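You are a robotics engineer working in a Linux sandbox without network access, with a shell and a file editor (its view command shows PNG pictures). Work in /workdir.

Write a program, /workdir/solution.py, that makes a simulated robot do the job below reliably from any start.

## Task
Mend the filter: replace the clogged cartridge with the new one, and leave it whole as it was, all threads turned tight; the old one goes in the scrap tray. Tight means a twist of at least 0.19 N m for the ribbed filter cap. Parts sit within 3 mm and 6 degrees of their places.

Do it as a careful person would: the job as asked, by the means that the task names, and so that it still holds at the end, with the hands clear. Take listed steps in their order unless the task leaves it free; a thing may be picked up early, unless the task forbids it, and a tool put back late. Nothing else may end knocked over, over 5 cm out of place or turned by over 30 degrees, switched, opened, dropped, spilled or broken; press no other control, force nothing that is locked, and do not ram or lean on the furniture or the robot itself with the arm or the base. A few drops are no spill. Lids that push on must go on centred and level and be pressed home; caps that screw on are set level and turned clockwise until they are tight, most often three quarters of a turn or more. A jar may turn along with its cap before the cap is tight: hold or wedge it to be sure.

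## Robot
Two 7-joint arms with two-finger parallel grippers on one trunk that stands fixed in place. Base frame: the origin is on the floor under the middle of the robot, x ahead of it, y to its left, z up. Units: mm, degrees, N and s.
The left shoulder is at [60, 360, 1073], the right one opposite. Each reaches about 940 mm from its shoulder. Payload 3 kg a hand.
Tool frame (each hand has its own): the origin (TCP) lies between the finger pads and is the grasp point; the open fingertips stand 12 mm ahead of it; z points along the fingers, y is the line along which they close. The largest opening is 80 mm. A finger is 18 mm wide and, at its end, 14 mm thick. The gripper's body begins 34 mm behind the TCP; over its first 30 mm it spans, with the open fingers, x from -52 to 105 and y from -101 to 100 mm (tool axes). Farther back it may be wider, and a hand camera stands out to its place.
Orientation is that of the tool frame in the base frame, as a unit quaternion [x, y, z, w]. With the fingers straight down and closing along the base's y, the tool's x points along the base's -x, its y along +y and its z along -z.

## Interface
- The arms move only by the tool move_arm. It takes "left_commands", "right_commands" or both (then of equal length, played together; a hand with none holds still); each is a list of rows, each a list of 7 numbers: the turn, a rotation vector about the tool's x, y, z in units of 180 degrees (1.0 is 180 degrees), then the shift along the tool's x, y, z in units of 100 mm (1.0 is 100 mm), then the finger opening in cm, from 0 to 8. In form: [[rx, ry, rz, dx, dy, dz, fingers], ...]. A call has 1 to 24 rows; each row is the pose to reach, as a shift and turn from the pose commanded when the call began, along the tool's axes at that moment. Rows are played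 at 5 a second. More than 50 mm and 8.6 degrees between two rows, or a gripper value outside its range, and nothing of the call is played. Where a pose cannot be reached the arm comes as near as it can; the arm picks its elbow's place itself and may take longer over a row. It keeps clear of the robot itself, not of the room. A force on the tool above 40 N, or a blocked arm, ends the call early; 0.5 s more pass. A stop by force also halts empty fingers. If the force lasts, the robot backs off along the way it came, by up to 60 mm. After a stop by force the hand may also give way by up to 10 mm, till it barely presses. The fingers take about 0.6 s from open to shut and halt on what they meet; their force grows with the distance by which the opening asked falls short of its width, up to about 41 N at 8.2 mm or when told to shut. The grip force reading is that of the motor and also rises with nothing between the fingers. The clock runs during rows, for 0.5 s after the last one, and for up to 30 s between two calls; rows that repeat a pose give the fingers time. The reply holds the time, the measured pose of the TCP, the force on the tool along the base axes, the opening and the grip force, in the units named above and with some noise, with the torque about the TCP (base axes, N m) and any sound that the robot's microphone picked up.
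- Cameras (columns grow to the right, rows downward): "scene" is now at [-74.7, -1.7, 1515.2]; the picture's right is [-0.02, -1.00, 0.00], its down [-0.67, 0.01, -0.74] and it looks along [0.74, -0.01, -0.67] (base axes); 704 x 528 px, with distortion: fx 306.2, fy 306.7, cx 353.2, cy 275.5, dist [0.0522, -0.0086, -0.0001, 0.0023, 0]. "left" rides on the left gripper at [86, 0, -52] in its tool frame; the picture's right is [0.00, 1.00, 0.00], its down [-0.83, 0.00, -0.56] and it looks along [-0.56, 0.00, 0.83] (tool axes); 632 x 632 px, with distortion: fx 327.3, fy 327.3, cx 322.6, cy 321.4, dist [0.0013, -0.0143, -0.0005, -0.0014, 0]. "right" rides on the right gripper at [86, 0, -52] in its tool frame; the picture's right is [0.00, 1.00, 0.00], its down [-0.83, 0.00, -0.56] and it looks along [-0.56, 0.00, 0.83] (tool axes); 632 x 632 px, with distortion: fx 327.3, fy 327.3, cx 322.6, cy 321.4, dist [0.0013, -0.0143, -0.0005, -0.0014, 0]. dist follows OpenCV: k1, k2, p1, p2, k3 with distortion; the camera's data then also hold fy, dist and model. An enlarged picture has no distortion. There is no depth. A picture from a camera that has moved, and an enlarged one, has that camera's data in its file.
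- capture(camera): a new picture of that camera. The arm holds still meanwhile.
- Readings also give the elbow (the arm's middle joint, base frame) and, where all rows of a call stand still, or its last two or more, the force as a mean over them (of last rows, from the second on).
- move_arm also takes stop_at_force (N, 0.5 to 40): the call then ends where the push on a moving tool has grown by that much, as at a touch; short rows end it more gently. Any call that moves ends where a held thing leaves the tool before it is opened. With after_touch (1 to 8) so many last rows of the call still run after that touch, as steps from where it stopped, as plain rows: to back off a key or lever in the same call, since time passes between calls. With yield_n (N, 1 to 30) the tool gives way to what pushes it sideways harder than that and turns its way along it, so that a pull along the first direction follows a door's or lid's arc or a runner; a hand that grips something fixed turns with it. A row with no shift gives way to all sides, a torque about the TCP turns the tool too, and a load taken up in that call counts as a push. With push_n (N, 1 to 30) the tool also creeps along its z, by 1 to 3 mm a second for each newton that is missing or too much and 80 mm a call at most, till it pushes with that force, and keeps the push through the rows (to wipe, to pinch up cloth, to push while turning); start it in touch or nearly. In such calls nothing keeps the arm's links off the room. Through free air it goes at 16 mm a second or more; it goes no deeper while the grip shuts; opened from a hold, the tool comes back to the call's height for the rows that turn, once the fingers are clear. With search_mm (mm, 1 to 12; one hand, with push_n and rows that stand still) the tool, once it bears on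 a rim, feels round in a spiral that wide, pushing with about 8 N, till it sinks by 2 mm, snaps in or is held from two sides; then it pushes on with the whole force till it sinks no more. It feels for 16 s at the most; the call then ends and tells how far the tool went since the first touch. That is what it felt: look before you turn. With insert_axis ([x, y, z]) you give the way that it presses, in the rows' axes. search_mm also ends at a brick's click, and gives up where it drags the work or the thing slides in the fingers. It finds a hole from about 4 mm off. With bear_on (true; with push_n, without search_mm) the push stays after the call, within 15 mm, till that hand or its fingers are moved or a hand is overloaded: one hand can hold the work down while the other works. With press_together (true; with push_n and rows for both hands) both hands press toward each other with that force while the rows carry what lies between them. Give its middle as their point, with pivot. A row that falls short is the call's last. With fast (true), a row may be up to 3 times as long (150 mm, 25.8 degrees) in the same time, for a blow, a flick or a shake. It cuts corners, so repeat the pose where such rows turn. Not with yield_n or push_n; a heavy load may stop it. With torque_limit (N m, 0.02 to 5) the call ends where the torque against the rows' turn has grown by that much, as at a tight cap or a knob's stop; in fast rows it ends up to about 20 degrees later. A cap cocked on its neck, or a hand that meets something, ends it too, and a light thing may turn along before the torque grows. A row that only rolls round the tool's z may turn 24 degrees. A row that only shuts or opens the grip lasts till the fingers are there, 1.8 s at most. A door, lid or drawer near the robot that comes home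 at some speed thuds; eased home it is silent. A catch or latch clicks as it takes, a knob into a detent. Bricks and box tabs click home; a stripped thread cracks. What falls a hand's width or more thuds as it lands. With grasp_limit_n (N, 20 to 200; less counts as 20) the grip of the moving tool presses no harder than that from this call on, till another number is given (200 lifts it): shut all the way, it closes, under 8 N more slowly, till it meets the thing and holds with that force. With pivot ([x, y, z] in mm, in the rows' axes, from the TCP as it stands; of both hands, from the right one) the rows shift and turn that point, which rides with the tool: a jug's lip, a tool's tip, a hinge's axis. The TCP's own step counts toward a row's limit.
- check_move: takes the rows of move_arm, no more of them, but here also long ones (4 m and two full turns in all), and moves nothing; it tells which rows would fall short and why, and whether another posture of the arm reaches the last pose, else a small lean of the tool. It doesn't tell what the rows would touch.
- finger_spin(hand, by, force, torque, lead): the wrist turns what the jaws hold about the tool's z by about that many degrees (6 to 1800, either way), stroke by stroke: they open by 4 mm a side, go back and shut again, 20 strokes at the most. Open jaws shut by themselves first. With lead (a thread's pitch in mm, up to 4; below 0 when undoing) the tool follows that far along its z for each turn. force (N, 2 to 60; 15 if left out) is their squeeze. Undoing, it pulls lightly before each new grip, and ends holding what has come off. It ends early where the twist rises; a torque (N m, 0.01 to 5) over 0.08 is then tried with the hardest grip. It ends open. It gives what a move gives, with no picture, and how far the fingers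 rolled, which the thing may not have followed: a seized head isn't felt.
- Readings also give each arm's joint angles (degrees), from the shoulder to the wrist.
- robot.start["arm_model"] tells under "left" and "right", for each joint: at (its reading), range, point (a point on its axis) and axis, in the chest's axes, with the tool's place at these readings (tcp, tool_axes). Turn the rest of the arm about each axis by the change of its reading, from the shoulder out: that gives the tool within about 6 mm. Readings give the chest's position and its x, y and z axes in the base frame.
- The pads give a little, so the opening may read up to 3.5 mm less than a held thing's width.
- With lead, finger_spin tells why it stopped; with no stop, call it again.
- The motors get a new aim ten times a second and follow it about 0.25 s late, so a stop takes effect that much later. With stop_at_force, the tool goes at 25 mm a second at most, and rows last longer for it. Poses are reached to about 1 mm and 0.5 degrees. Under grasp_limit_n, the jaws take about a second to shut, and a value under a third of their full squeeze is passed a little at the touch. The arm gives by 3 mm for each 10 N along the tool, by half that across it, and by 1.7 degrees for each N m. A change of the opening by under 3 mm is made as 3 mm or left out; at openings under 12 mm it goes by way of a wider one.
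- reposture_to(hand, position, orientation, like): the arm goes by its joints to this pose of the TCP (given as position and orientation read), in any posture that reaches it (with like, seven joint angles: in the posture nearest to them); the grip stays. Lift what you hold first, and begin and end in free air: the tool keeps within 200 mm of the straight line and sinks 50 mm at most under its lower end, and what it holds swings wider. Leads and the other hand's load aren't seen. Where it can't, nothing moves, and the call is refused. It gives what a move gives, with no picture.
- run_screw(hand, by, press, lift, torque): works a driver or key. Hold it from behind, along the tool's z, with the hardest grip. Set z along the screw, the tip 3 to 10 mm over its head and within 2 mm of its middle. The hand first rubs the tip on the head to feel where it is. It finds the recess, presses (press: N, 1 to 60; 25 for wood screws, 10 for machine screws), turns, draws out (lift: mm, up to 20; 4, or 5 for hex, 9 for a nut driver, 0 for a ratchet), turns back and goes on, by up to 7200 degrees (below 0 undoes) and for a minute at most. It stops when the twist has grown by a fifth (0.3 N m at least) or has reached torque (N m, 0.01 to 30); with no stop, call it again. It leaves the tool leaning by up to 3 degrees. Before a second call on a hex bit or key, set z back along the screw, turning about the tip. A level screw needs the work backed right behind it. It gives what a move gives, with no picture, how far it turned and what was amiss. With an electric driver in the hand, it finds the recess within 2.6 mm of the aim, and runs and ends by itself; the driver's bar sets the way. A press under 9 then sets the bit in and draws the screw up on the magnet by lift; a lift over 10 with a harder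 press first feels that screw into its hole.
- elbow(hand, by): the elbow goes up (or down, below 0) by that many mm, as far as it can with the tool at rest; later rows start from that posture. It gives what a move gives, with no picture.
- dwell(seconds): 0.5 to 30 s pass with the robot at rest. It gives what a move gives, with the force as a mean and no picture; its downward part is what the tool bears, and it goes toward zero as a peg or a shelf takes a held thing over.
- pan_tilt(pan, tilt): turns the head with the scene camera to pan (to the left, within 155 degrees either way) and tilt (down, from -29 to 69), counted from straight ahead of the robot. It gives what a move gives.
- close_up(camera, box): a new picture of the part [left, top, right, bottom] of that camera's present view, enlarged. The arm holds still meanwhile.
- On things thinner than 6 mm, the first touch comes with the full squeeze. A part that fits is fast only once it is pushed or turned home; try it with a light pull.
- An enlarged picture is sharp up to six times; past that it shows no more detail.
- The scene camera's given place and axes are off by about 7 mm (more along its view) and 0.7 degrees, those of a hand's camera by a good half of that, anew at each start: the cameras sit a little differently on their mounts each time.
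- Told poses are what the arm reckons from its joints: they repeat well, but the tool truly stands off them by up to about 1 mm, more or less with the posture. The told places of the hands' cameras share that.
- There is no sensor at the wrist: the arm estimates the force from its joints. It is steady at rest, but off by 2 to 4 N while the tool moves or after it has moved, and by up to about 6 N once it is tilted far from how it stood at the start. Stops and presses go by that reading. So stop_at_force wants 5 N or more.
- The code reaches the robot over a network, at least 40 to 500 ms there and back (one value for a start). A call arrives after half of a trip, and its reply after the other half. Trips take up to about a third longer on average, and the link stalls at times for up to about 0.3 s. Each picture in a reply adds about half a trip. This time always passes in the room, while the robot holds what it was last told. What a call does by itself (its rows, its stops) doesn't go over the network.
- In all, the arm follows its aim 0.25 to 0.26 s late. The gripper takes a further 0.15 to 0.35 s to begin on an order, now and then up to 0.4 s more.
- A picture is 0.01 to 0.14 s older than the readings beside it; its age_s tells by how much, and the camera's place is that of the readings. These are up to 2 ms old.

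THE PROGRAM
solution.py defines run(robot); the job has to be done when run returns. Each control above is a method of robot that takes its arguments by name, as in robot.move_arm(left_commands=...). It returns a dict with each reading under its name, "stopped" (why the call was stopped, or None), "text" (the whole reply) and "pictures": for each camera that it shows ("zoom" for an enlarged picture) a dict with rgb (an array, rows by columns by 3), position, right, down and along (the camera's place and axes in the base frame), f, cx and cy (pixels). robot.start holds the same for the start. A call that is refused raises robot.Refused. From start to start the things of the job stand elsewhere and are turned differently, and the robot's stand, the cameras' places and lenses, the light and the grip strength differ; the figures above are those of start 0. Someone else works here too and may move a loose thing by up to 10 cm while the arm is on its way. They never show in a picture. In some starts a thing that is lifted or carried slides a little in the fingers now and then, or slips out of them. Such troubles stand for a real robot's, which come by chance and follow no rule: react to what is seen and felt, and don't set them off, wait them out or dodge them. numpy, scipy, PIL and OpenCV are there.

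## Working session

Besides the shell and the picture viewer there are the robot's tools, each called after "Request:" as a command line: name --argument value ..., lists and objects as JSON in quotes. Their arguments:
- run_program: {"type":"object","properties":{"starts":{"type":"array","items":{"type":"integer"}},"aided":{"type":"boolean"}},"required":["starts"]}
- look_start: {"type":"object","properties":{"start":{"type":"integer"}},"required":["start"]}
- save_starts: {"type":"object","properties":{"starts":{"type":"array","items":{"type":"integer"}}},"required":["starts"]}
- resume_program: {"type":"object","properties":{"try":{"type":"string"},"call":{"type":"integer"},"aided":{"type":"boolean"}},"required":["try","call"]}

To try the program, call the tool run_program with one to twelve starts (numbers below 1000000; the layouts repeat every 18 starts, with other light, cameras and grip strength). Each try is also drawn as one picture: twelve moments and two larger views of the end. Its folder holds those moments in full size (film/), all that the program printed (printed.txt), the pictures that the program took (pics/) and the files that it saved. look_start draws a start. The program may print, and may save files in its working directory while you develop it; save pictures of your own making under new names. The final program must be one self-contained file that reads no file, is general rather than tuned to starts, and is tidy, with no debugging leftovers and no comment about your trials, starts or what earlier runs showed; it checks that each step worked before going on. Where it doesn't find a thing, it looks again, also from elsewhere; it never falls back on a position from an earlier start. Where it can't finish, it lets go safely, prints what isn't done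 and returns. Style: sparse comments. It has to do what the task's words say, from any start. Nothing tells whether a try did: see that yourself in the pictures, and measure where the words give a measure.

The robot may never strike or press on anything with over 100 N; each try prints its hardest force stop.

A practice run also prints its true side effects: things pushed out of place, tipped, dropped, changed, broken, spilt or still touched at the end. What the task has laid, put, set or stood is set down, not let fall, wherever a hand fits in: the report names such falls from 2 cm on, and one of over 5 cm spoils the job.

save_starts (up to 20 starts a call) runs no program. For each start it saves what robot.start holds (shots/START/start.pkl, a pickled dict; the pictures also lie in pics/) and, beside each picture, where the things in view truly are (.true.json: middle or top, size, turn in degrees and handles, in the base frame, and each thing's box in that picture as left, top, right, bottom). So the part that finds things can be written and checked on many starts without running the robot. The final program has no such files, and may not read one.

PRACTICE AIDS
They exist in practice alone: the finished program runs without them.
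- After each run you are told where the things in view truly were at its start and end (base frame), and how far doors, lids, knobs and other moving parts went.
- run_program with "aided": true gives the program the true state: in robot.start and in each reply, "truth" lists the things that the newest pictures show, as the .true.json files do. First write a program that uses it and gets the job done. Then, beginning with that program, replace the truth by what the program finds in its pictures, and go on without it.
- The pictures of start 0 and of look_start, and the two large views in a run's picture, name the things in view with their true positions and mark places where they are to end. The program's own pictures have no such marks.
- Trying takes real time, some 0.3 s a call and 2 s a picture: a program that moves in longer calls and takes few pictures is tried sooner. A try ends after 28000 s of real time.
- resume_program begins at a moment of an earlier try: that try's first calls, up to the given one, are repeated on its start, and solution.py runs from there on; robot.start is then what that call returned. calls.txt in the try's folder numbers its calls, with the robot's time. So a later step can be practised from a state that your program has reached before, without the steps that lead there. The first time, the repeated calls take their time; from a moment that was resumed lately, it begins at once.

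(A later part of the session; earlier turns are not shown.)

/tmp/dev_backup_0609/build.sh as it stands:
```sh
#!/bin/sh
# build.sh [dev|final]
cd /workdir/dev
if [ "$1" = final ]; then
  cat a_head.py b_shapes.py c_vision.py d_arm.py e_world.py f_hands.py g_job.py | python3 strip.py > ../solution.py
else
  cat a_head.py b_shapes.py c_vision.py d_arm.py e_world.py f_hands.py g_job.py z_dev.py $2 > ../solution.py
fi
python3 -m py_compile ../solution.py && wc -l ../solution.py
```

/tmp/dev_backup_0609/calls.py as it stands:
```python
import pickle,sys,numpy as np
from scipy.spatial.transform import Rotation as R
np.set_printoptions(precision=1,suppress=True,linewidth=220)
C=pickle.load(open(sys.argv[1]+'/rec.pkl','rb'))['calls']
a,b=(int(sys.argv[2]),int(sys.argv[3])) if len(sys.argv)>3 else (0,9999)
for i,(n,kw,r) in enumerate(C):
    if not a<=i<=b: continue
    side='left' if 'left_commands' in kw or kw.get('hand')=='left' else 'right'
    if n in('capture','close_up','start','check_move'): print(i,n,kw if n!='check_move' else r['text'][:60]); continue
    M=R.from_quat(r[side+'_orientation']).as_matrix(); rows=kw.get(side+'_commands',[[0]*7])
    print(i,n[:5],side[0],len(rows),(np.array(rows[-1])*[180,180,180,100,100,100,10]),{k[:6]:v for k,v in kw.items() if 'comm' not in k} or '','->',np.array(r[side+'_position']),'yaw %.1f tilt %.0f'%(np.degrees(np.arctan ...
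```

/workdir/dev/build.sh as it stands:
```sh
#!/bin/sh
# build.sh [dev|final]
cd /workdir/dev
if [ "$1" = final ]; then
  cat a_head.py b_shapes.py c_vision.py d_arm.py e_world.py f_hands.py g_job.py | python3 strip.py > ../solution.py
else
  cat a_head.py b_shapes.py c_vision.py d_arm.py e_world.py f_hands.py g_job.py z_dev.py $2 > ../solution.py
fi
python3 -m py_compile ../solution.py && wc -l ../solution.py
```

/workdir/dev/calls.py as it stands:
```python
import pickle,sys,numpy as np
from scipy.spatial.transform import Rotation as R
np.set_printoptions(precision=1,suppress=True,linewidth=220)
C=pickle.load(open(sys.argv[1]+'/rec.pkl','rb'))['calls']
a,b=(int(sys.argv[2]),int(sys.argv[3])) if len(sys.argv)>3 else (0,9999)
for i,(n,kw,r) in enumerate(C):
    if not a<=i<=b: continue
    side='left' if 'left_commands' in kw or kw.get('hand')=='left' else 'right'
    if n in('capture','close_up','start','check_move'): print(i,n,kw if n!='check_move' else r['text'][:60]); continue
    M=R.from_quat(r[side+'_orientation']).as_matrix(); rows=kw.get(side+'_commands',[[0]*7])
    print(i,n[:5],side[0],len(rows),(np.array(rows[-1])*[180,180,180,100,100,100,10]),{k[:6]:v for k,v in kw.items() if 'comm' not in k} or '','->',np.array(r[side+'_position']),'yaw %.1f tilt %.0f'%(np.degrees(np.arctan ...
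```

Request:
run_program --starts '[430,1006,1024,1042,999,1017]' --aided true

```text
start 430: the program ran to its end; ended at 641 s after 344 calls; force stops 0; side effects: none; picture: runs/044_start430/film.png
truly, at the start (base frame, mm): washer filter body middle [790.0, -137.0, 802.0], turned -141.0 degrees; cartridge middle [633.0, -98.0, 794.0], turned -146.0 degrees; ribbed filter cap middle [790.0, -137.0, 882.0], turned -141.0 degrees; clogged cartridge middle [790.0, -137.0, 837.0], turned -141.0 degrees; scrap tray top [720.0, 210.0, 744.0], turned -90.0 degrees; scrap tray middle [720.0, 210.0, 757.0], turned -90.0 degrees
truly, at the end (base frame, mm): washer filter body middle [790.0, -137.0, 802.0], turned -141.0 degrees; cartridge middle [789.0, -137.0, 837.0], turned -153.0 degrees; ribbed filter cap middle [790.0, -137.0, 882.0], turned -140.0 degrees; clogged cartridge middle [719.0, 218.0, 798.0], turned -127.0 degrees; scrap tray top [720.0, 210.0, 744.0], turned -90.0 degrees
[238 438s] Trouble: the cap has moved.
[344 641s] The filter is mended.
[344 641s] cpu 44 clock 641.1 MB 402

start 1006: the program ran to its end; ended at 585 s after 324 calls; force stops 0; side effects: none; picture: runs/044_start1006/film.png
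truly, at the start (base frame, mm): washer filter body middle [790.0, -137.0, 802.0], turned -141.0 degrees; cartridge middle [633.0, -98.0, 794.0], turned -146.0 degrees; ribbed filter cap middle [790.0, -137.0, 882.0], turned -141.0 degrees; clogged cartridge middle [790.0, -137.0, 837.0], turned -141.0 degrees; scrap tray top [720.0, 210.0, 744.0], turned -90.0 degrees; scrap tray middle [720.0, 210.0, 757.0], turned -90.0 degrees
truly, at the end (base frame, mm): washer filter body middle [790.0, -137.0, 802.0], turned -141.0 degrees; cartridge middle [790.0, -137.0, 837.0], turned -148.0 degrees; ribbed filter cap middle [790.0, -137.0, 882.0], turned -147.0 degrees; clogged cartridge middle [720.0, 217.0, 798.0], turned -129.0 degrees; scrap tray top [720.0, 210.0, 744.0], turned -90.0 degrees
[324 585s] The filter is mended.
[324 585s] cpu 40 clock 585.2 MB 398

start 1024: the program ran to its end; ended at 629 s after 319 calls; force stops 0; side effects: none; picture: runs/044_start1024/film.png
truly, at the start (base frame, mm): washer filter body middle [790.0, -137.0, 802.0], turned -141.0 degrees; cartridge middle [633.0, -98.0, 794.0], turned -146.0 degrees; ribbed filter cap middle [790.0, -137.0, 882.0], turned -141.0 degrees; clogged cartridge middle [790.0, -137.0, 837.0], turned -141.0 degrees; scrap tray top [720.0, 210.0, 744.0], turned -90.0 degrees; scrap tray middle [720.0, 210.0, 757.0], turned -90.0 degrees
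truly, at the end (base frame, mm): washer filter body middle [790.0, -137.0, 802.0], turned -141.0 degrees; cartridge middle [790.0, -137.0, 837.0], turned -153.0 degrees; ribbed filter cap middle [790.0, -137.0, 882.0], turned -147.0 degrees; clogged cartridge middle [710.0, 211.0, 798.0], turned -120.0 degrees; scrap tray top [720.0, 210.0, 744.0], turned -90.0 degrees
[319 629s] The filter is mended.
[319 629s] cpu 38 clock 628.9 MB 398

start 1042: the program ran to its end; ended at 720 s after 322 calls; force stops 0; side effects: none; picture: runs/044_start1042/film.png
truly, at the start (base frame, mm): washer filter body middle [790.0, -137.0, 802.0], turned -141.0 degrees; cartridge middle [633.0, -98.0, 794.0], turned -146.0 degrees; ribbed filter cap middle [790.0, -137.0, 882.0], turned -141.0 degrees; clogged cartridge middle [790.0, -137.0, 837.0], turned -141.0 degrees; scrap tray top [720.0, 210.0, 744.0], turned -90.0 degrees; scrap tray middle [720.0, 210.0, 757.0], turned -90.0 degrees
truly, at the end (base frame, mm): washer filter body middle [790.0, -137.0, 802.0], turned -141.0 degrees; cartridge middle [790.0, -136.0, 837.0], turned -147.0 degrees; ribbed filter cap middle [790.0, -137.0, 882.0], turned -133.0 degrees; clogged cartridge middle [725.0, 222.0, 798.0], turned -127.0 degrees; scrap tray top [720.0, 210.0, 744.0], turned -90.0 degrees
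[322 719s] The filter is mended.
[322 719s] cpu 39 clock 719.4 MB 398

start 999: the program ran to its end; ended at 657 s after 326 calls; force stops 0; side effects: none; picture: runs/044_start999/film.png
truly, at the start (base frame, mm): washer filter body middle [807.0, -108.0, 802.0], turned -63.0 degrees; cartridge middle [664.0, -138.0, 794.0], turned 28.0 degrees; ribbed filter cap middle [807.0, -108.0, 882.0], turned -63.0 degrees; clogged cartridge middle [807.0, -108.0, 837.0], turned -63.0 degrees; scrap tray top [770.0, 360.0, 744.0], turned -90.0 degrees; scrap tray middle [770.0, 360.0, 757.0], turned -90.0 degrees
truly, at the end (base frame, mm): washer filter body middle [807.0, -109.0, 802.0], turned -64.0 degrees; cartridge middle [807.0, -109.0, 837.0], turned 19.0 degrees; ribbed filter cap middle [807.0, -109.0, 882.0], turned -67.0 degrees; clogged cartridge middle [766.0, 366.0, 798.0], turned -36.0 degrees; scrap tray top [770.0, 360.0, 744.0], turned -90.0 degrees
[326 657s] The filter is mended.
[326 657s] cpu 39 clock 656.7 MB 398

start 1017: the program ran to its end; ended at 615 s after 325 calls; force stops 0; side effects: none; picture: runs/044_start1017/film.png
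truly, at the start (base frame, mm): washer filter body middle [807.0, -108.0, 802.0], turned -63.0 degrees; cartridge middle [664.0, -138.0, 794.0], turned 28.0 degrees; ribbed filter cap middle [807.0, -108.0, 882.0], turned -63.0 degrees; clogged cartridge middle [807.0, -108.0, 837.0], turned -63.0 degrees; scrap tray top [770.0, 360.0, 744.0], turned -90.0 degrees
truly, at the end (base frame, mm): washer filter body middle [807.0, -108.0, 802.0], turned -63.0 degrees; cartridge middle [807.0, -108.0, 837.0], turned 16.0 degrees; ribbed filter cap middle [807.0, -108.0, 882.0], turned -73.0 degrees; clogged cartridge middle [767.0, 365.0, 798.0], turned -26.0 degrees; scrap tray top [770.0, 360.0, 744.0], turned -90.0 degrees
[325 615s] The filter is mended.
[325 615s] cpu 40 clock 614.7 MB 399
```

```bash
cd /workdir; for d in runs/044_*; do echo "== $d"; n=$(grep -A12 SCRAP_OLD $d/log.txt | grep -m1 closed | awk '{print $1}'); python3 dev/calls.py $d $((n-4)) $((n+2)) | cut -c1-200; grep "twist" $d/log.txt | tail -2; done; sed -n 140,175p runs/043_start430/calls.txt | tr '\n' ';'
```

```text
== runs/044_start1006
128 move_ l 13 [ 0.  -0.1  0.  22.2 -0.2 39.  54.9] {'stop_a': 9} -> [ 789.3 -136.2  884.8] yaw -26.8 tilt 30 w 54.9 F [-0.1, -0.1, 0.7] Tz 0.05 [35 67 -2 49 -4 34 11] 
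129 move_ l 2 [ 0.  0.  0.  0.  0.  0. 40.]  -> [ 789.2 -136.1  884.8] yaw -26.8 tilt 30 w 40.0 F [-0.2, -0.1, 0.7] Tz 0.02 [35 67 -2 49 -4 34 11] 
130 move_ l 9 [ 0.   0.   0.   4.  -0.   6.9 40. ] {'stop_a': 6} -> [ 789.4 -136.3  880.2] yaw -26.8 tilt 30 w 39.8 F [-1.1, 1.2, 5.1] Tz 0.0 [35 67 -2 48 -4 34 11] 
131 move_ l 4 [ 0.   0.   0.  -0.3  0.  -0.6 40. ]  -> [ 789.4 -136.3  880.2] yaw -26.8 tilt 30 w 39.8 F [-1.1, 1.2, 5.0] Tz -0.01 [35 67 -2 48 -4 34 11] 
132 move_ l 2 [0. 0. 0. 0. 0. 0. 0.] {'grasp_': 200} -> [ 789.3 -136.5  880.1] yaw -26.8 tilt 30 w 33.3 F [-0.4, 0.6, 4.9] Tz 0.0 [35 67 -2 48 -4 33 11] 
133 move_ l 10 [  0.    0.    0.   -6.    0.1 -10.4   0. ] {'stop_a': 10} -> [ 789.1 -136.4  889.6] yaw -26.8 tilt 30 w 33.3 F [0.4, -0.3, -1.9] Tz 0.06 [35 66 -2 49 -4 34 11] 
134 move_ l 11 [  0.    0.    0.  -51.7   0.6 -90.3   0. ]  -> [ 789.4 -136.6  993.8] yaw -26.8 tilt 30 w 33.3 F [2.5, -0.6, -0.2] Tz 0.03 [35 58 -1 48 -4 43 10] 
300  548s twist   0.4
301  549s twist   1.17
== runs/044_start1017
131 move_ l 13 [-0.   0.   0.  22.5  0.  38.9 54.9] {'stop_a': 9} -> [ 806.9 -108.9  884.3] yaw -37.1 tilt 30 w 55.0 F [0.4, 0.5, 1.8] Tz 0.18 [29 67  4 49 -1 33 -6] 
132 move_ l 2 [ 0.  0.  0.  0.  0.  0. 40.]  -> [ 806.9 -109.   884.4] yaw -37.1 tilt 30 w 40.0 F [0.4, 0.7, 1.8] Tz 0.17 [29 67  4 49 -1 33 -6] 
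133 move_ l 9 [ 0.  -0.   0.   4.  -0.   6.9 40. ] {'stop_a': 6} -> [ 807.3 -109.2  880. ] yaw -37.1 tilt 30 w 40.0 F [-0.5, 0.8, 0.7] Tz 0.19 [29 67  4 49 -1 33 -6] stopped in row 9 (left hand): 
134 move_ l 4 [ 0.  -0.   0.  -0.3  0.  -0.6 40. ]  -> [ 807.3 -109.3  880. ] yaw -37.1 tilt 30 w 40.0 F [-0.7, 1.1, 0.5] Tz 0.19 [29 67  4 49 -1 33 -6] 
135 move_ l 2 [0. 0. 0. 0. 0. 0. 0.] {'grasp_': 200} -> [ 807.3 -109.3  880.1] yaw -37.1 tilt 30 w 33.5 F [-0.6, 1.1, 1.0] Tz 0.19 [29 67  4 49 -1 33 -6] 
136 move_ l 10 [  0.   -0.    0.   -6.    0.  -10.4   0. ] {'stop_a': 10} -> [ 807.4 -109.1  892.6] yaw -37.1 tilt 30 w 33.5 F [0.4, 0.7, -1.8] Tz 0.01 [29 66  4 50 -1 33 -6] 
137 move_ l 11 [  0.    0.    0.  -52.   -0.  -90.2   0. ]  -> [ 807.1 -109.1  996.6] yaw -37.1 tilt 30 w 33.5 F [-0.9, -0.3, -0.6] Tz 0.12 [29 58  4 49 -1 42 -5] 
303  578s twist   0.73
== runs/044_start1024
131 move_ r 13 [-0.   0.  -0.  15.7  0.3 42.4 54.9] {'stop_a': 9} -> [ 791.6 -136.7  885.8] yaw 24.3 tilt 20 w 54.4 F [-0.6, 0.4, 0.3] Tz 0.14 [11 42  6 90 -2 27 -7] 
132 move_ r 2 [ 0.  0.  0.  0.  0.  0. 40.]  -> [ 791.6 -136.6  885.7] yaw 24.3 tilt 20 w 39.6 F [-0.6, 0.4, 0.3] Tz 0.14 [11 42  6 90 -2 27 -7] 
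133 move_ r 9 [ 0.   0.   0.   2.7 -0.   7.5 40. ] {'stop_a': 6} -> [ 791.9 -136.8  880.1] yaw 24.2 tilt 20 w 39.6 F [-0.1, -0.1, 4.3] Tz 0.22 [11 43  6 90 -2 26 -7] 
134 move_ r 4 [ 0.   0.   0.  -0.2  0.  -0.7 40. ]  -> [ 791.9 -136.8  880.1] yaw 24.2 tilt 20 w 39.6 F [-0.2, 0.1, 4.3] Tz 0.22 [11 43  6 90 -2 26 -7] 
135 move_ r 2 [0. 0. 0. 0. 0. 0. 0.] {'grasp_': 200} -> [ 792.  -137.1  880.1] yaw 24.0 tilt 20 w 32.4 F [-0.4, -0.1, 4.8] Tz 0.2 [11 43  5 90 -2 26 -7] 
136 move_ r 10 [  0.    0.    0.   -4.1   0.  -11.3   0. ] {'stop_a': 10} -> [ 791.3 -137.1  890. ] yaw 24.2 tilt 20 w 32.4 F [0.2, -0.4, 0.0] Tz 0.0 [11 42  6 90 -2 27 -7] 
137 move_ r 11 [  0.    0.    0.  -35.3   0.5 -97.8   0. ]  -> [ 790.4 -136.5  994.4] yaw 24.1 tilt 20 w 32.4 F [0.5, -0.1, 0.2] Tz -0.12 [11 33  6 89 -1 38 -7] 
296  590s twist   0.35
297  591s twist   0.91
== runs/044_start1042
127 move_ l 13 [ 0.   0.  -0.  22.  -0.2 39.3 54.9] {'stop_a': 9} -> [ 789.4 -136.7  883.2] yaw -27.7 tilt 29 w 55.0 F [1.3, 1.0, -1.1] Tz -0.16 [35 68 -1 48 -4 35 10] 
128 move_ l 2 [ 0.  0.  0.  0.  0.  0. 40.]  -> [ 789.4 -136.7  883.2] yaw -27.7 tilt 29 w 40.0 F [1.3, 0.9, -1.1] Tz -0.13 [35 68 -1 48 -4 35 10] 
129 move_ l 9 [ 0.   0.   0.   3.9 -0.   7.  40. ] {'stop_a': 6} -> [ 789.6 -136.6  879.3] yaw -27.6 tilt 29 w 40.0 F [0.9, 0.2, -0.2] Tz 0.0 [35 68  0 48 -4 34 10] stopped in row 9 (left hand): 
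130 move_ l 4 [ 0.   0.   0.  -0.3 -0.  -0.6 40. ]  -> [ 789.7 -136.6  879.3] yaw -27.6 tilt 29 w 40.0 F [1.1, 0.2, -0.5] Tz 0.01 [35 68  0 48 -4 34 10] 
131 move_ l 2 [0. 0. 0. 0. 0. 0. 0.] {'grasp_': 200} -> [ 789.7 -136.6  879.3] yaw -27.6 tilt 29 w 33.4 F [1.1, 0.2, -0.5] Tz 0.02 [35 68  0 48 -4 34 10] 
132 move_ l 10 [  0.    0.    0.   -5.9  -0.  -10.4   0. ] {'stop_a': 10} -> [ 789.5 -136.6  891.7] yaw -27.6 tilt 29 w 33.4 F [1.0, -0.1, -2.0] Tz -0.14 [35 66  0 48 -4 35 10] 
133 move_ l 11 [  0.    0.    0.  -51.2  -0.  -90.5   0. ]  -> [ 789.5 -137.3  995.4] yaw -27.8 tilt 29 w 33.3 F [1.6, -0.2, -2.0] Tz -0.19 [34 59  0 47 -4 44  9] 
298  673s twist   0.37
299  674s twist   0.76
== runs/044_start430
127 move_ l 13 [-0.   0.   0.1 22.1  0.  39.  54.9] {'stop_a': 9} -> [ 789.7 -137.2  885.2] yaw -27.8 tilt 30 w 55.1 F [-1.1, -1.6, -0.8] Tz 0.13 [35 67 -1 48 -4 34  9] 
128 move_ l 2 [ 0.  0.  0.  0.  0.  0. 40.]  -> [ 789.7 -137.2  885.2] yaw -27.8 tilt 30 w 39.9 F [-1.1, -1.6, -0.9] Tz 0.14 [35 67 -1 48 -4 34  9] 
129 move_ l 9 [ 0.   0.   0.   3.9  0.   7.  40. ] {'stop_a': 6} -> [ 790.3 -138.   880.1] yaw -27.8 tilt 30 w 39.9 F [-2.0, -0.2, 4.2] Tz 0.1 [35 68 -1 47 -4 34 10] 
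130 move_ l 4 [ 0.   0.   0.  -0.3 -0.  -0.6 40. ]  -> [ 790.3 -138.   880.1] yaw -27.8 tilt 30 w 39.9 F [-2.4, -0.5, 3.9] Tz 0.11 [35 68 -1 47 -4 34 10] 
131 move_ l 2 [0. 0. 0. 0. 0. 0. 0.] {'grasp_': 200} -> [ 790.4 -138.   880.1] yaw -27.8 tilt 30 w 33.4 F [-1.2, -0.4, 3.0] Tz 0.05 [35 68 -1 47 -4 34 10] 
132 move_ l 10 [  0.    0.    0.   -5.9  -0.  -10.4   0. ] {'stop_a': 10} -> [ 790.3 -137.7  889.5] yaw -27.8 tilt 30 w 33.4 F [-0.9, -0.9, -2.9] Tz 0.02 [35 67 -1 48 -4 35 10] 
133 move_ l 11 [  0.    0.    0.  -51.3  -0.2 -90.5   0. ]  -> [ 790.7 -137.7  993.9] yaw -27.8 tilt 30 w 33.4 F [-0.6, -0.8, -1.6] Tz 0.01 [35 59  0 47 -3 43  9] 
321  604s twist   0.38
322  605s twist   1.19
== runs/044_start999
128 move_ l 13 [-0.1 -0.   0.  22.7  0.1 39.  54.9] {'stop_a': 9} -> [ 808.  -108.5  884.6] yaw -27.7 tilt 30 w 55.0 F [-0.5, -0.1, 0.7] Tz 0.19 [32 67  0 49 -3 33  7] 
129 move_ l 2 [ 0.  0.  0.  0.  0.  0. 40.]  -> [ 807.9 -108.5  884.6] yaw -27.6 tilt 31 w 40.0 F [-0.9, -0.6, 1.0] Tz 0.23 [32 66  0 50 -3 32  7] 
130 move_ l 9 [-0.  -0.   0.   4.  -0.   6.9 40. ] {'stop_a': 6} -> [ 807.4 -108.6  880.2] yaw -27.6 tilt 30 w 40.0 F [0.1, 1.7, 1.9] Tz 0.17 [32 67  0 50 -3 32  7] stopped in row 9 (left hand): 
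131 move_ l 4 [-0.  -0.   0.  -0.4  0.  -0.6 40. ]  -> [ 807.4 -108.7  880.3] yaw -27.6 tilt 31 w 40.0 F [0.4, 1.1, 1.3] Tz 0.18 [32 67  0 50 -3 32  7] 
132 move_ l 2 [0. 0. 0. 0. 0. 0. 0.] {'grasp_': 200} -> [ 807.6 -108.7  881.4] yaw -27.6 tilt 31 w 33.4 F [0.6, 1.1, 0.8] Tz 0.12 [32 67  0 50 -3 32  7] 
133 move_ l 10 [ -0.   -0.    0.   -6.1   0.  -10.4   0. ] {'stop_a': 10} -> [ 807.8 -108.8  893.1] yaw -27.6 tilt 31 w 33.4 F [0.2, 0.8, -0.5] Tz 0.15 [32 65  0 50 -3 32  7] 
134 move_ l 11 [ -0.   -0.    0.  -52.6   0.4 -89.8   0. ]  -> [ 807.7 -108.2  996.8] yaw -27.6 tilt 31 w 33.4 F [0.2, 0.8, -0.3] Tz 0.19 [32 57  0 50 -3 41  6] 
302  616s twist   0.19
303  617s twist   0.95
140 259.5 s move_arm;141 259.7 s check_move;142 261.1 s move_arm;143 266.4 s move_arm;144 267.4 s reposture_to;145 270.4 s move_arm;146 270.5 s check_move;147 275.6 s move_arm;148 275.7 s capture;149 276.2 s check_move;150 280.4 s move_arm;151 280.5 s capture;152 282.2 s check_move;153 285.5 s move_arm;154 286.7 s reposture_to;155 289.7 s move_arm;156 289.8 s capture;157 290.2 s check_move;158 295.6 s move_arm;159 297.2 s move_arm;160 297.3 s capture;161 298.0 s check_move;162 302.2 s move_arm;163 302.3 s capture;164 304.8 s check_move;165 306.4 s move_arm;166 306.5 s capture;167 310.0 s move_arm;168 311.4 s move_arm;169 313.9 s move_arm;170 315.3 s move_arm;171 316.7 s move_arm;172 319.3 s move_arm;173 322.1 s move_arm;174 322.3 s check_move;175 327.7 s move_arm;
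```

```bash
cd /workdir; grep -h "heard" runs/*/log.txt | sed 's/.*{/{/' | sort | uniq -c | sort -rn | head; for f in runs/0{34,35,36,37,38,40,44}_*/log.txt; do grep " twist " $f | tail -1 | awk '{print $NF}'; done | sort -n | tr '\n' ' '; echo; cd dev; ./build.sh final; cmp ../solution.py final_v3.txt && echo same as v3
```

```text
     44 {'heard': 'thud'}
     10 {'heard': 'thud, thud'}
0.46 0.46 0.46 0.48 0.49 0.5 0.5 0.5 0.51 0.51 0.52 0.53 0.55 0.59 0.66 0.66 0.67 0.69 0.71 0.73 0.75 0.75 0.75 0.76 0.77 0.78 0.78 0.78 0.8 0.81 0.85 0.87 0.88 0.88 0.9 0.91 0.94 0.95 0.97 0.97 1.0 1.0 1.01 1.02 1.03 1.03 1.04 1.04 1.04 1.05 1.05 1.06 1.09 1.12 1.12 1.12 1.13 1.15 1.16 1.17 1.19 1.2 1.21 1.21 
1640 ../solution.py
same as v3
```

Request:
run_program --starts '[436,437,438,439,440,441,442,443,444,445,446,447]'

```text
start 436: the program ran to its end; ended at 707 s after 388 calls; force stops 0; side effects: none; picture: runs/045_start436/film.png
truly, at the start (base frame, mm): washer filter body middle [751.0, 17.0, 802.0], turned -137.0 degrees; cartridge middle [592.0, -7.0, 794.0], turned -3.0 degrees; ribbed filter cap middle [751.0, 17.0, 882.0], turned -137.0 degrees; clogged cartridge middle [751.0, 17.0, 837.0], turned -137.0 degrees; scrap tray top [720.0, 310.0, 744.0], turned -90.0 degrees
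truly, at the end (base frame, mm): washer filter body middle [751.0, 17.0, 802.0], turned -137.0 degrees; cartridge middle [752.0, 16.0, 837.0], turned -4.0 degrees; ribbed filter cap middle [751.0, 17.0, 882.0], turned -157.0 degrees; clogged cartridge middle [714.0, 320.0, 798.0], turned -115.0 degrees; scrap tray top [720.0, 310.0, 744.0], turned -90.0 degrees
Trouble: the cap slipped out of the fingers.
The filter is mended.

start 437: the program ran to its end; ended at 637 s after 319 calls; force stops 0; side effects: none; picture: runs/045_start437/film.png
truly, at the start (base frame, mm): washer filter body middle [643.0, -162.0, 802.0], turned -126.0 degrees; cartridge middle [483.0, -85.0, 794.0], turned 154.0 degrees; ribbed filter cap middle [643.0, -162.0, 882.0], turned -126.0 degrees; clogged cartridge middle [643.0, -162.0, 837.0], turned -126.0 degrees; scrap tray top [570.0, 210.0, 744.0], turned -90.0 degrees; scrap tray middle [570.0, 210.0, 757.0], turned -90.0 degrees
truly, at the end (base frame, mm): washer filter body middle [643.0, -160.0, 802.0], turned -125.0 degrees; cartridge middle [642.0, -160.0, 837.0], turned 141.0 degrees; ribbed filter cap middle [643.0, -160.0, 882.0], turned -151.0 degrees; clogged cartridge middle [576.0, 220.0, 798.0], turned -98.0 degrees; scrap tray top [570.0, 210.0, 744.0], turned -90.0 degrees; scrap tray middle [570.0, 210.0, 757.0], turned -90.0 degrees
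The filter is mended.

start 438: the program ran to its end; ended at 606 s after 317 calls; force stops 0; side effects: none; picture: runs/045_start438/film.png
truly, at the start (base frame, mm): washer filter body middle [713.0, -41.0, 802.0], turned -80.0 degrees; cartridge middle [652.0, -262.0, 794.0], turned -171.0 degrees; ribbed filter cap middle [713.0, -41.0, 882.0], turned -80.0 degrees; clogged cartridge middle [713.0, -41.0, 837.0], turned -80.0 degrees; scrap tray top [720.0, 210.0, 744.0], turned -90.0 degrees; scrap tray middle [720.0, 210.0, 757.0], turned -90.0 degrees
truly, at the end (base frame, mm): washer filter body middle [713.0, -41.0, 802.0], turned -80.0 degrees; cartridge middle [714.0, -41.0, 837.0], turned -154.0 degrees; ribbed filter cap middle [713.0, -41.0, 882.0], turned 55.0 degrees; clogged cartridge middle [720.0, 217.0, 798.0], turned -65.0 degrees; scrap tray top [720.0, 210.0, 744.0], turned -90.0 degrees
The filter is mended.

start 439: the program ran to its end; ended at 684 s after 331 calls; force stops 0; side effects: none; picture: runs/045_start439/film.png
truly, at the start (base frame, mm): washer filter body middle [560.0, -1.0, 802.0], turned -71.0 degrees; cartridge middle [658.0, -366.0, 794.0], turned 113.0 degrees; ribbed filter cap middle [560.0, -1.0, 882.0], turned -71.0 degrees; clogged cartridge middle [560.0, -1.0, 837.0], turned -71.0 degrees; scrap tray top [570.0, 310.0, 744.0], turned -90.0 degrees; scrap tray middle [570.0, 310.0, 757.0], turned -90.0 degrees
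truly, at the end (base frame, mm): washer filter body middle [561.0, -1.0, 802.0], turned -71.0 degrees; cartridge middle [561.0, 0.0, 837.0], turned 158.0 degrees; ribbed filter cap middle [561.0, -1.0, 882.0], turned -77.0 degrees; clogged cartridge middle [571.0, 320.0, 798.0], turned -37.0 degrees; scrap tray top [570.0, 310.0, 744.0], turned -90.0 degrees; scrap tray middle [570.0, 310.0, 757.0], turned -90.0 degrees
The filter is mended.

start 440: the program ran to its end; ended at 725 s after 356 calls; force stops 0; side effects: none; picture: runs/045_start440/film.png
truly, at the start (base frame, mm): washer filter body middle [657.0, -13.0, 802.0], turned -88.0 degrees; cartridge middle [680.0, -210.0, 794.0], turned 5.0 degrees; ribbed filter cap middle [657.0, -13.0, 882.0], turned -88.0 degrees; clogged cartridge middle [657.0, -13.0, 837.0], turned -88.0 degrees; scrap tray top [620.0, 210.0, 744.0], turned -90.0 degrees; scrap tray middle [620.0, 210.0, 757.0], turned -90.0 degrees
truly, at the end (base frame, mm): washer filter body middle [656.0, -12.0, 802.0], turned -87.0 degrees; cartridge middle [657.0, -12.0, 837.0], turned 18.0 degrees; ribbed filter cap middle [656.0, -12.0, 882.0], turned -92.0 degrees; clogged cartridge middle [625.0, 214.0, 798.0], turned -76.0 degrees; scrap tray top [620.0, 210.0, 744.0], turned -90.0 degrees; scrap tray middle [620.0, 210.0, 757.0], turned -90.0 degrees
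Trouble: the new cartridge slipped out of the fingers.
The filter is mended.

start 441: the program ran to its end; ended at 594 s after 335 calls; force stops 0; side effects: none; picture: runs/045_start441/film.png
truly, at the start (base frame, mm): washer filter body middle [807.0, -108.0, 802.0], turned -63.0 degrees; cartridge middle [664.0, -138.0, 794.0], turned 28.0 degrees; ribbed filter cap middle [807.0, -108.0, 882.0], turned -63.0 degrees; clogged cartridge middle [807.0, -108.0, 837.0], turned -63.0 degrees; scrap tray top [770.0, 360.0, 744.0], turned -90.0 degrees; scrap tray middle [770.0, 360.0, 757.0], turned -90.0 degrees
truly, at the end (base frame, mm): washer filter body middle [807.0, -108.0, 802.0], turned -63.0 degrees; cartridge middle [807.0, -109.0, 837.0], turned 25.0 degrees; ribbed filter cap middle [807.0, -108.0, 882.0], turned -64.0 degrees; clogged cartridge middle [774.0, 364.0, 798.0], turned -26.0 degrees; scrap tray top [770.0, 360.0, 744.0], turned -90.0 degrees
The filter is mended.

start 442: the program ran to its end; ended at 662 s after 326 calls; force stops 0; side effects: none; picture: runs/045_start442/film.png
truly, at the start (base frame, mm): washer filter body middle [738.0, 26.0, 802.0], turned -122.0 degrees; cartridge middle [886.0, -87.0, 794.0], turned -103.0 degrees; ribbed filter cap middle [738.0, 26.0, 882.0], turned -122.0 degrees; clogged cartridge middle [738.0, 26.0, 837.0], turned -122.0 degrees; scrap tray top [670.0, 360.0, 744.0], turned -90.0 degrees; scrap tray middle [670.0, 360.0, 757.0], turned -90.0 degrees
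truly, at the end (base frame, mm): washer filter body middle [738.0, 27.0, 802.0], turned -122.0 degrees; cartridge middle [739.0, 27.0, 837.0], turned -84.0 degrees; ribbed filter cap middle [738.0, 27.0, 882.0], turned -132.0 degrees; clogged cartridge middle [661.0, 360.0, 798.0], turned -99.0 degrees; scrap tray top [670.0, 360.0, 744.0], turned -90.0 degrees; scrap tray middle [670.0, 360.0, 757.0], turned -90.0 degrees
The filter is mended.

start 443: the program ran to its end; ended at 622 s after 318 calls; force stops 0; side effects: none; picture: runs/045_start443/film.png
truly, at the start (base frame, mm): washer filter body middle [725.0, -40.0, 802.0], turned -174.0 degrees; cartridge middle [622.0, -254.0, 794.0], turned 5.0 degrees; ribbed filter cap middle [725.0, -40.0, 882.0], turned -174.0 degrees; clogged cartridge middle [725.0, -40.0, 837.0], turned -174.0 degrees; scrap tray top [670.0, 260.0, 744.0], turned -90.0 degrees; scrap tray middle [670.0, 260.0, 757.0], turned -90.0 degrees
truly, at the end (base frame, mm): washer filter body middle [725.0, -40.0, 802.0], turned -173.0 degrees; cartridge middle [725.0, -40.0, 837.0], turned 17.0 degrees; ribbed filter cap middle [725.0, -40.0, 882.0], turned -20.0 degrees; clogged cartridge middle [670.0, 266.0, 798.0], turned -159.0 degrees; scrap tray top [670.0, 260.0, 744.0], turned -90.0 degrees
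The filter is mended.

start 444: the program ran to its end; ended at 706 s after 331 calls; force stops 0; side effects: none; picture: runs/045_start444/film.png
truly, at the start (base frame, mm): washer filter body middle [689.0, -165.0, 802.0], turned -15.0 degrees; cartridge middle [515.0, -397.0, 794.0], turned -129.0 degrees; ribbed filter cap middle [689.0, -165.0, 882.0], turned -15.0 degrees; clogged cartridge middle [689.0, -165.0, 837.0], turned -15.0 degrees; scrap tray top [620.0, 210.0, 744.0], turned -90.0 degrees; scrap tray middle [620.0, 210.0, 757.0], turned -90.0 degrees
truly, at the end (base frame, mm): washer filter body middle [688.0, -165.0, 802.0], turned -15.0 degrees; cartridge middle [689.0, -164.0, 837.0], turned -114.0 degrees; ribbed filter cap middle [688.0, -165.0, 882.0], turned -38.0 degrees; clogged cartridge middle [623.0, 217.0, 798.0], turned 19.0 degrees; scrap tray top [620.0, 210.0, 744.0], turned -90.0 degrees; scrap tray middle [620.0, 210.0, 757.0], turned -90.0 degrees
The filter is mended.

start 445: the program ran to its end; ended at 591 s after 323 calls; force stops 0; side effects: none; picture: runs/045_start445/film.png
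truly, at the start (base frame, mm): washer filter body middle [686.0, 8.0, 802.0], turned -77.0 degrees; cartridge middle [647.0, -194.0, 794.0], turned -155.0 degrees; ribbed filter cap middle [686.0, 8.0, 882.0], turned -77.0 degrees; clogged cartridge middle [686.0, 8.0, 837.0], turned -77.0 degrees; scrap tray top [620.0, 310.0, 744.0], turned -90.0 degrees; scrap tray middle [620.0, 310.0, 757.0], turned -90.0 degrees
truly, at the end (base frame, mm): washer filter body middle [686.0, 7.0, 802.0], turned -77.0 degrees; cartridge middle [685.0, 8.0, 837.0], turned -130.0 degrees; ribbed filter cap middle [686.0, 7.0, 882.0], turned -91.0 degrees; clogged cartridge middle [618.0, 320.0, 798.0], turned -45.0 degrees; scrap tray top [620.0, 310.0, 744.0], turned -90.0 degrees; scrap tray middle [620.0, 310.0, 757.0], turned -90.0 degrees
The filter is mended.

start 446: the program ran to its end; ended at 614 s after 334 calls; force stops 0; side effects: none; picture: runs/045_start446/film.png
truly, at the start (base frame, mm): washer filter body middle [655.0, 52.0, 802.0], turned -103.0 degrees; cartridge middle [605.0, -134.0, 794.0], turned -36.0 degrees; ribbed filter cap middle [655.0, 52.0, 882.0], turned -103.0 degrees; clogged cartridge middle [655.0, 52.0, 837.0], turned -103.0 degrees; scrap tray top [670.0, 310.0, 744.0], turned -90.0 degrees; scrap tray middle [670.0, 310.0, 757.0], turned -90.0 degrees
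truly, at the end (base frame, mm): washer filter body middle [655.0, 52.0, 802.0], turned -102.0 degrees; cartridge middle [654.0, 52.0, 837.0], turned -28.0 degrees; ribbed filter cap middle [655.0, 52.0, 882.0], turned -148.0 degrees; clogged cartridge middle [669.0, 313.0, 798.0], turned -77.0 degrees; scrap tray top [670.0, 310.0, 744.0], turned -90.0 degrees; scrap tray middle [670.0, 310.0, 757.0], turned -90.0 degrees
The filter is mended.

start 447: the program ran to its end; ended at 607 s after 318 calls; force stops 0; side effects: none; picture: runs/045_start447/film.png
truly, at the start (base frame, mm): washer filter body middle [638.0, -130.0, 802.0], turned -72.0 degrees; cartridge middle [505.0, -172.0, 794.0], turned -9.0 degrees; ribbed filter cap middle [638.0, -130.0, 882.0], turned -72.0 degrees; clogged cartridge middle [638.0, -130.0, 837.0], turned -72.0 degrees; scrap tray top [620.0, 210.0, 744.0], turned -90.0 degrees; scrap tray middle [620.0, 210.0, 757.0], turned -90.0 degrees
truly, at the end (base frame, mm): washer filter body middle [638.0, -129.0, 802.0], turned -72.0 degrees; cartridge middle [637.0, -129.0, 837.0], turned -14.0 degrees; ribbed filter cap middle [638.0, -129.0, 882.0], turned -85.0 degrees; clogged cartridge middle [629.0, 218.0, 798.0], turned -51.0 degrees; scrap tray top [620.0, 210.0, 744.0], turned -90.0 degrees; scrap tray middle [620.0, 210.0, 757.0], turned -90.0 degrees
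The filter is mended.
```

```bash
cd /workdir; python3 - <<'E'
import cv2,glob,numpy as np
A=[];B=[]
for s in range(412,448):
    d,=glob.glob(f'runs/04[235]_start{s}')
    fs=sorted(glob.glob(d+'/pics/*.png'),key=lambda f:int(f.split('/')[-1].split('_')[0]))
    k=max(i for i,f in enumerate(fs) if 'right' in f)
    j=max(i for i,f in enumerate(fs[:k]) if 'left' in f)
    im=cv2.resize(cv2.imread(fs[j+2])[110:410,172:472],(190,190),interpolation=cv2.INTER_AREA); cv2.putText(im,str(s),(3,14),0,0.5,(255,255,255),1); A.append(im)
    p=cv2.resize(cv2.imread(fs[k])[90:430,152:492],(140,140),interpolation=cv2.INTER_AREA); q=cv2.resize(cv2.imread(fs[-1])[90:430,152:492],(140,140),interpolation=cv2.INTER_AREA)
    cv2.putText(p,str(s),(3,14),0,0.5,(255,255,255),1); B.append(np.hstack([p,q]))
cv2.imwrite('/tmp/a.png',np.vstack([np.hstack(A[i:i+9]) for i in range(0,36,9)]))
cv2.imwrite('/tmp/b.png',np.vstack([np.hstack(B[i:i+6]) for i in range(0,36,6)]))
E
grep -H Trouble runs/04[235]_*/printed.txt; cmp solution.py runs/045_start447/solution.py && echo final file in place
```

```text
runs/042_start414/printed.txt:Trouble: the cap has moved.
runs/042_start415/printed.txt:Trouble: the cap slipped out of the fingers.
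runs/042_start418/printed.txt:Trouble: the new cartridge slipped out of the fingers.
runs/042_start420/printed.txt:Trouble: the cap slipped out of the fingers.
runs/043_start425/printed.txt:Trouble: the cap has moved.
runs/043_start428/printed.txt:Trouble: the cap has moved.
runs/043_start430/printed.txt:Trouble: the fingers missed the old cartridge.
runs/043_start430/printed.txt:Trouble: the new cartridge slipped out of the fingers.
runs/043_start430/printed.txt:Trouble: the cap slipped out of the fingers.
runs/043_start430/printed.txt:Trouble: the cap slipped out of the fingers.
runs/043_start430/printed.txt:Trouble: it found no way there; nothing moved.
runs/043_start431/printed.txt:Trouble: the cap has moved.
runs/045_start436/printed.txt:Trouble: the cap slipped out of the fingers.
runs/045_start440/printed.txt:Trouble: the new cartridge slipped out of the fingers.
final file in place
```

View /tmp/a.png

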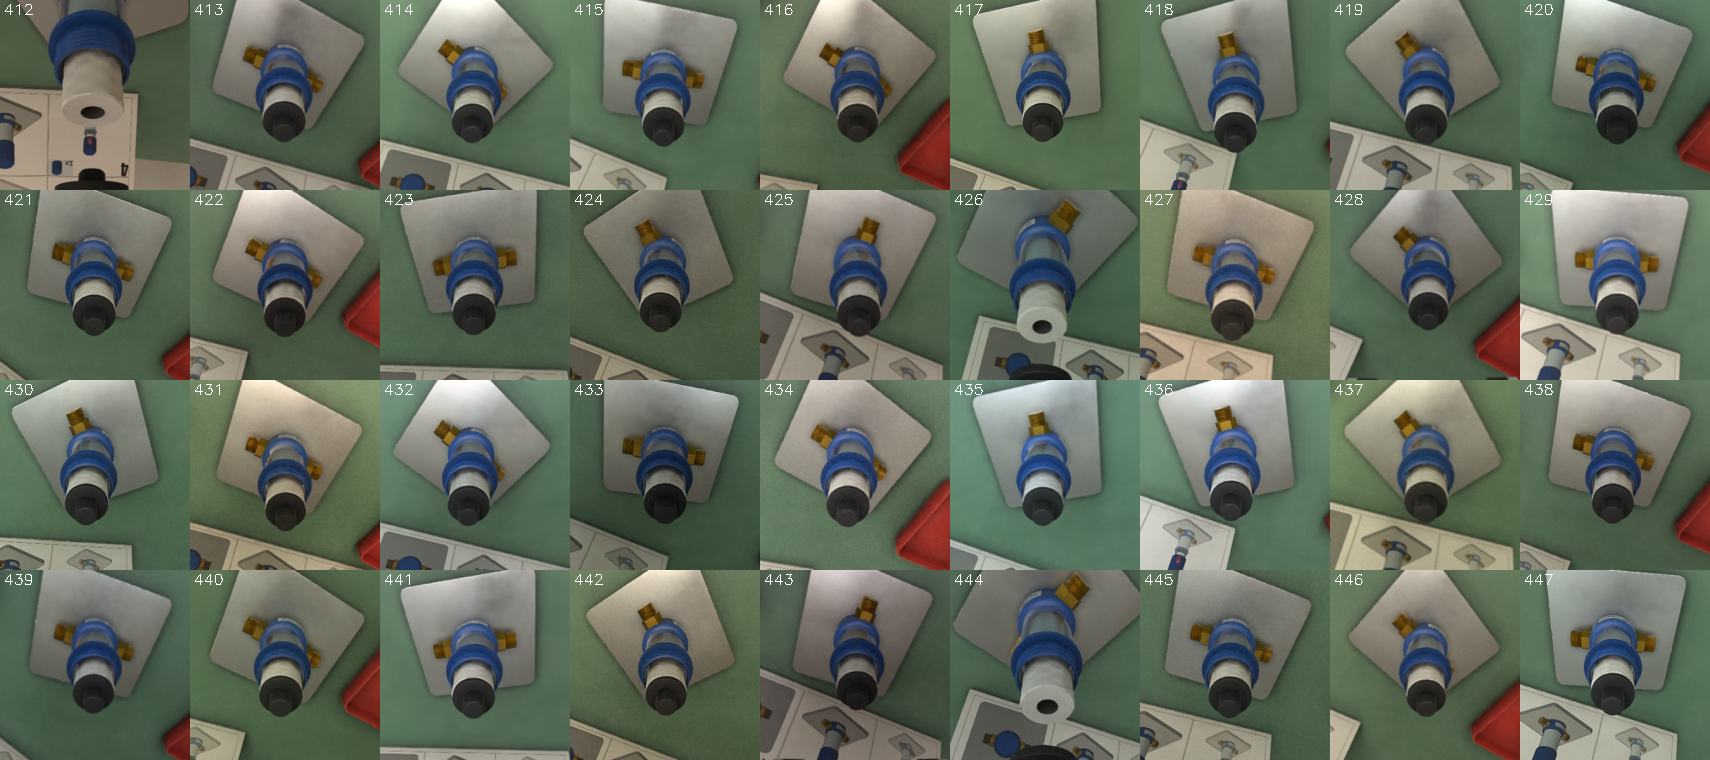

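View /tmp/b.png

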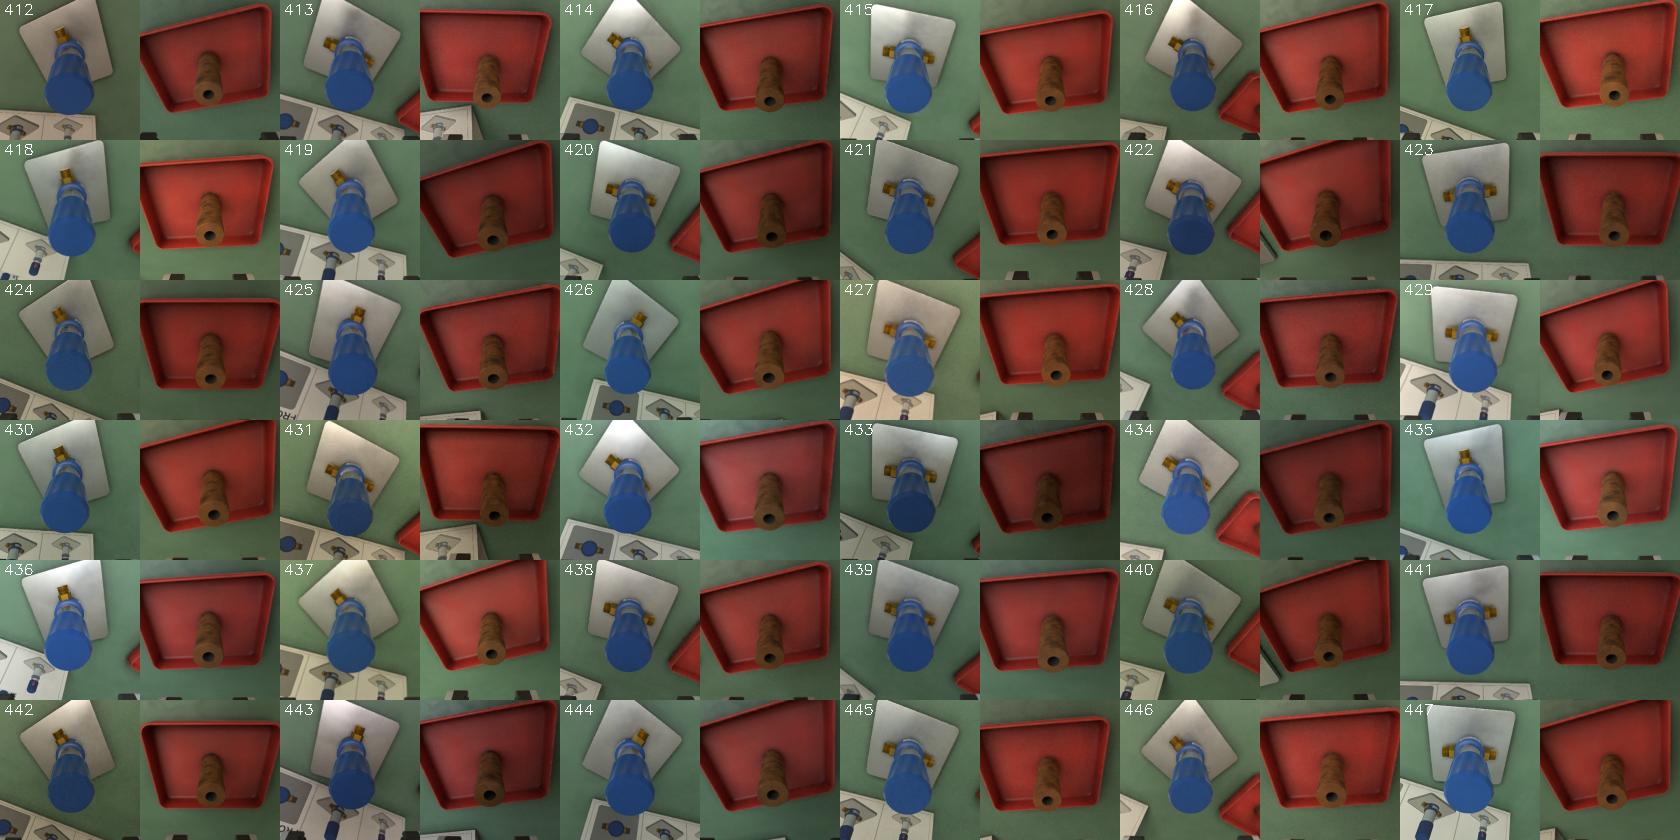

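```bash
cd /workdir; python3 - <<'E'
import cv2,glob,numpy as np
A=[]
for s in (412,426,444):
    d,=glob.glob(f'runs/04[235]_start{s}')
    fs=sorted(glob.glob(d+'/pics/*.png'),key=lambda f:int(f.split('/')[-1].split('_')[0]))
    k=max(i for i,f in enumerate(fs) if 'right' in f)
    j=max(i for i,f in enumerate(fs[:k]) if 'left' in f)
    row=[cv2.resize(cv2.imread(f)[90:490,122:522],(220,220),interpolation=cv2.INTER_AREA) for f in fs[j+2:j+7]]
    cv2.putText(row[0],str(s),(3,14),0,0.5,(255,255,255),1); A.append(np.hstack(row))
cv2.imwrite('/tmp/a.png',np.vstack(A))
E
```

```text
(no output)
```

View /tmp/a.png

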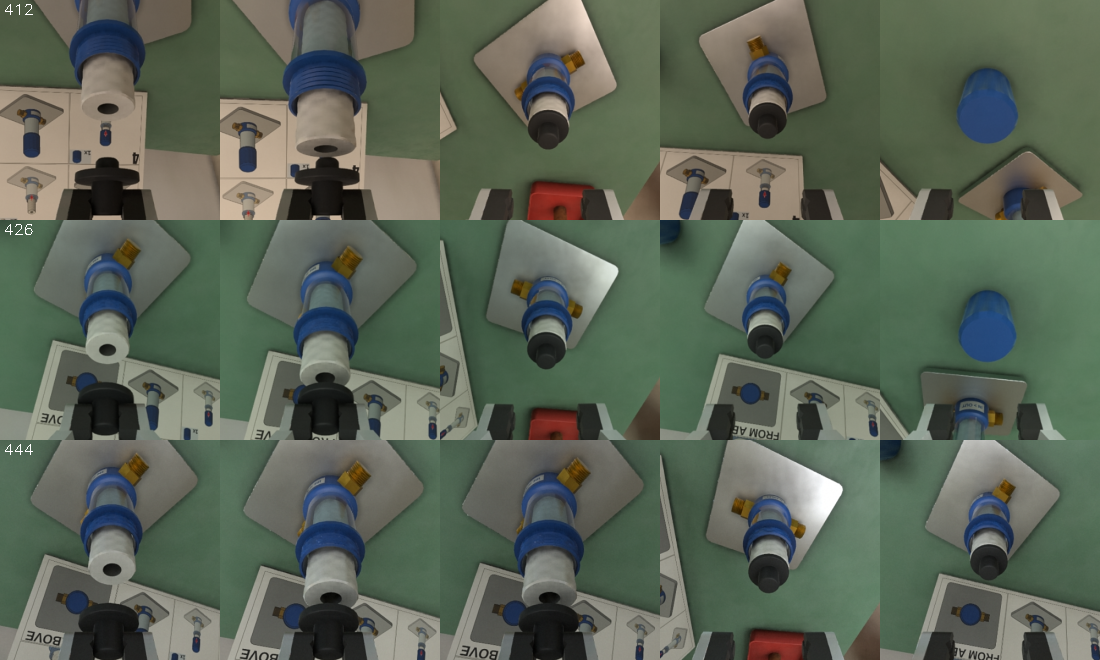

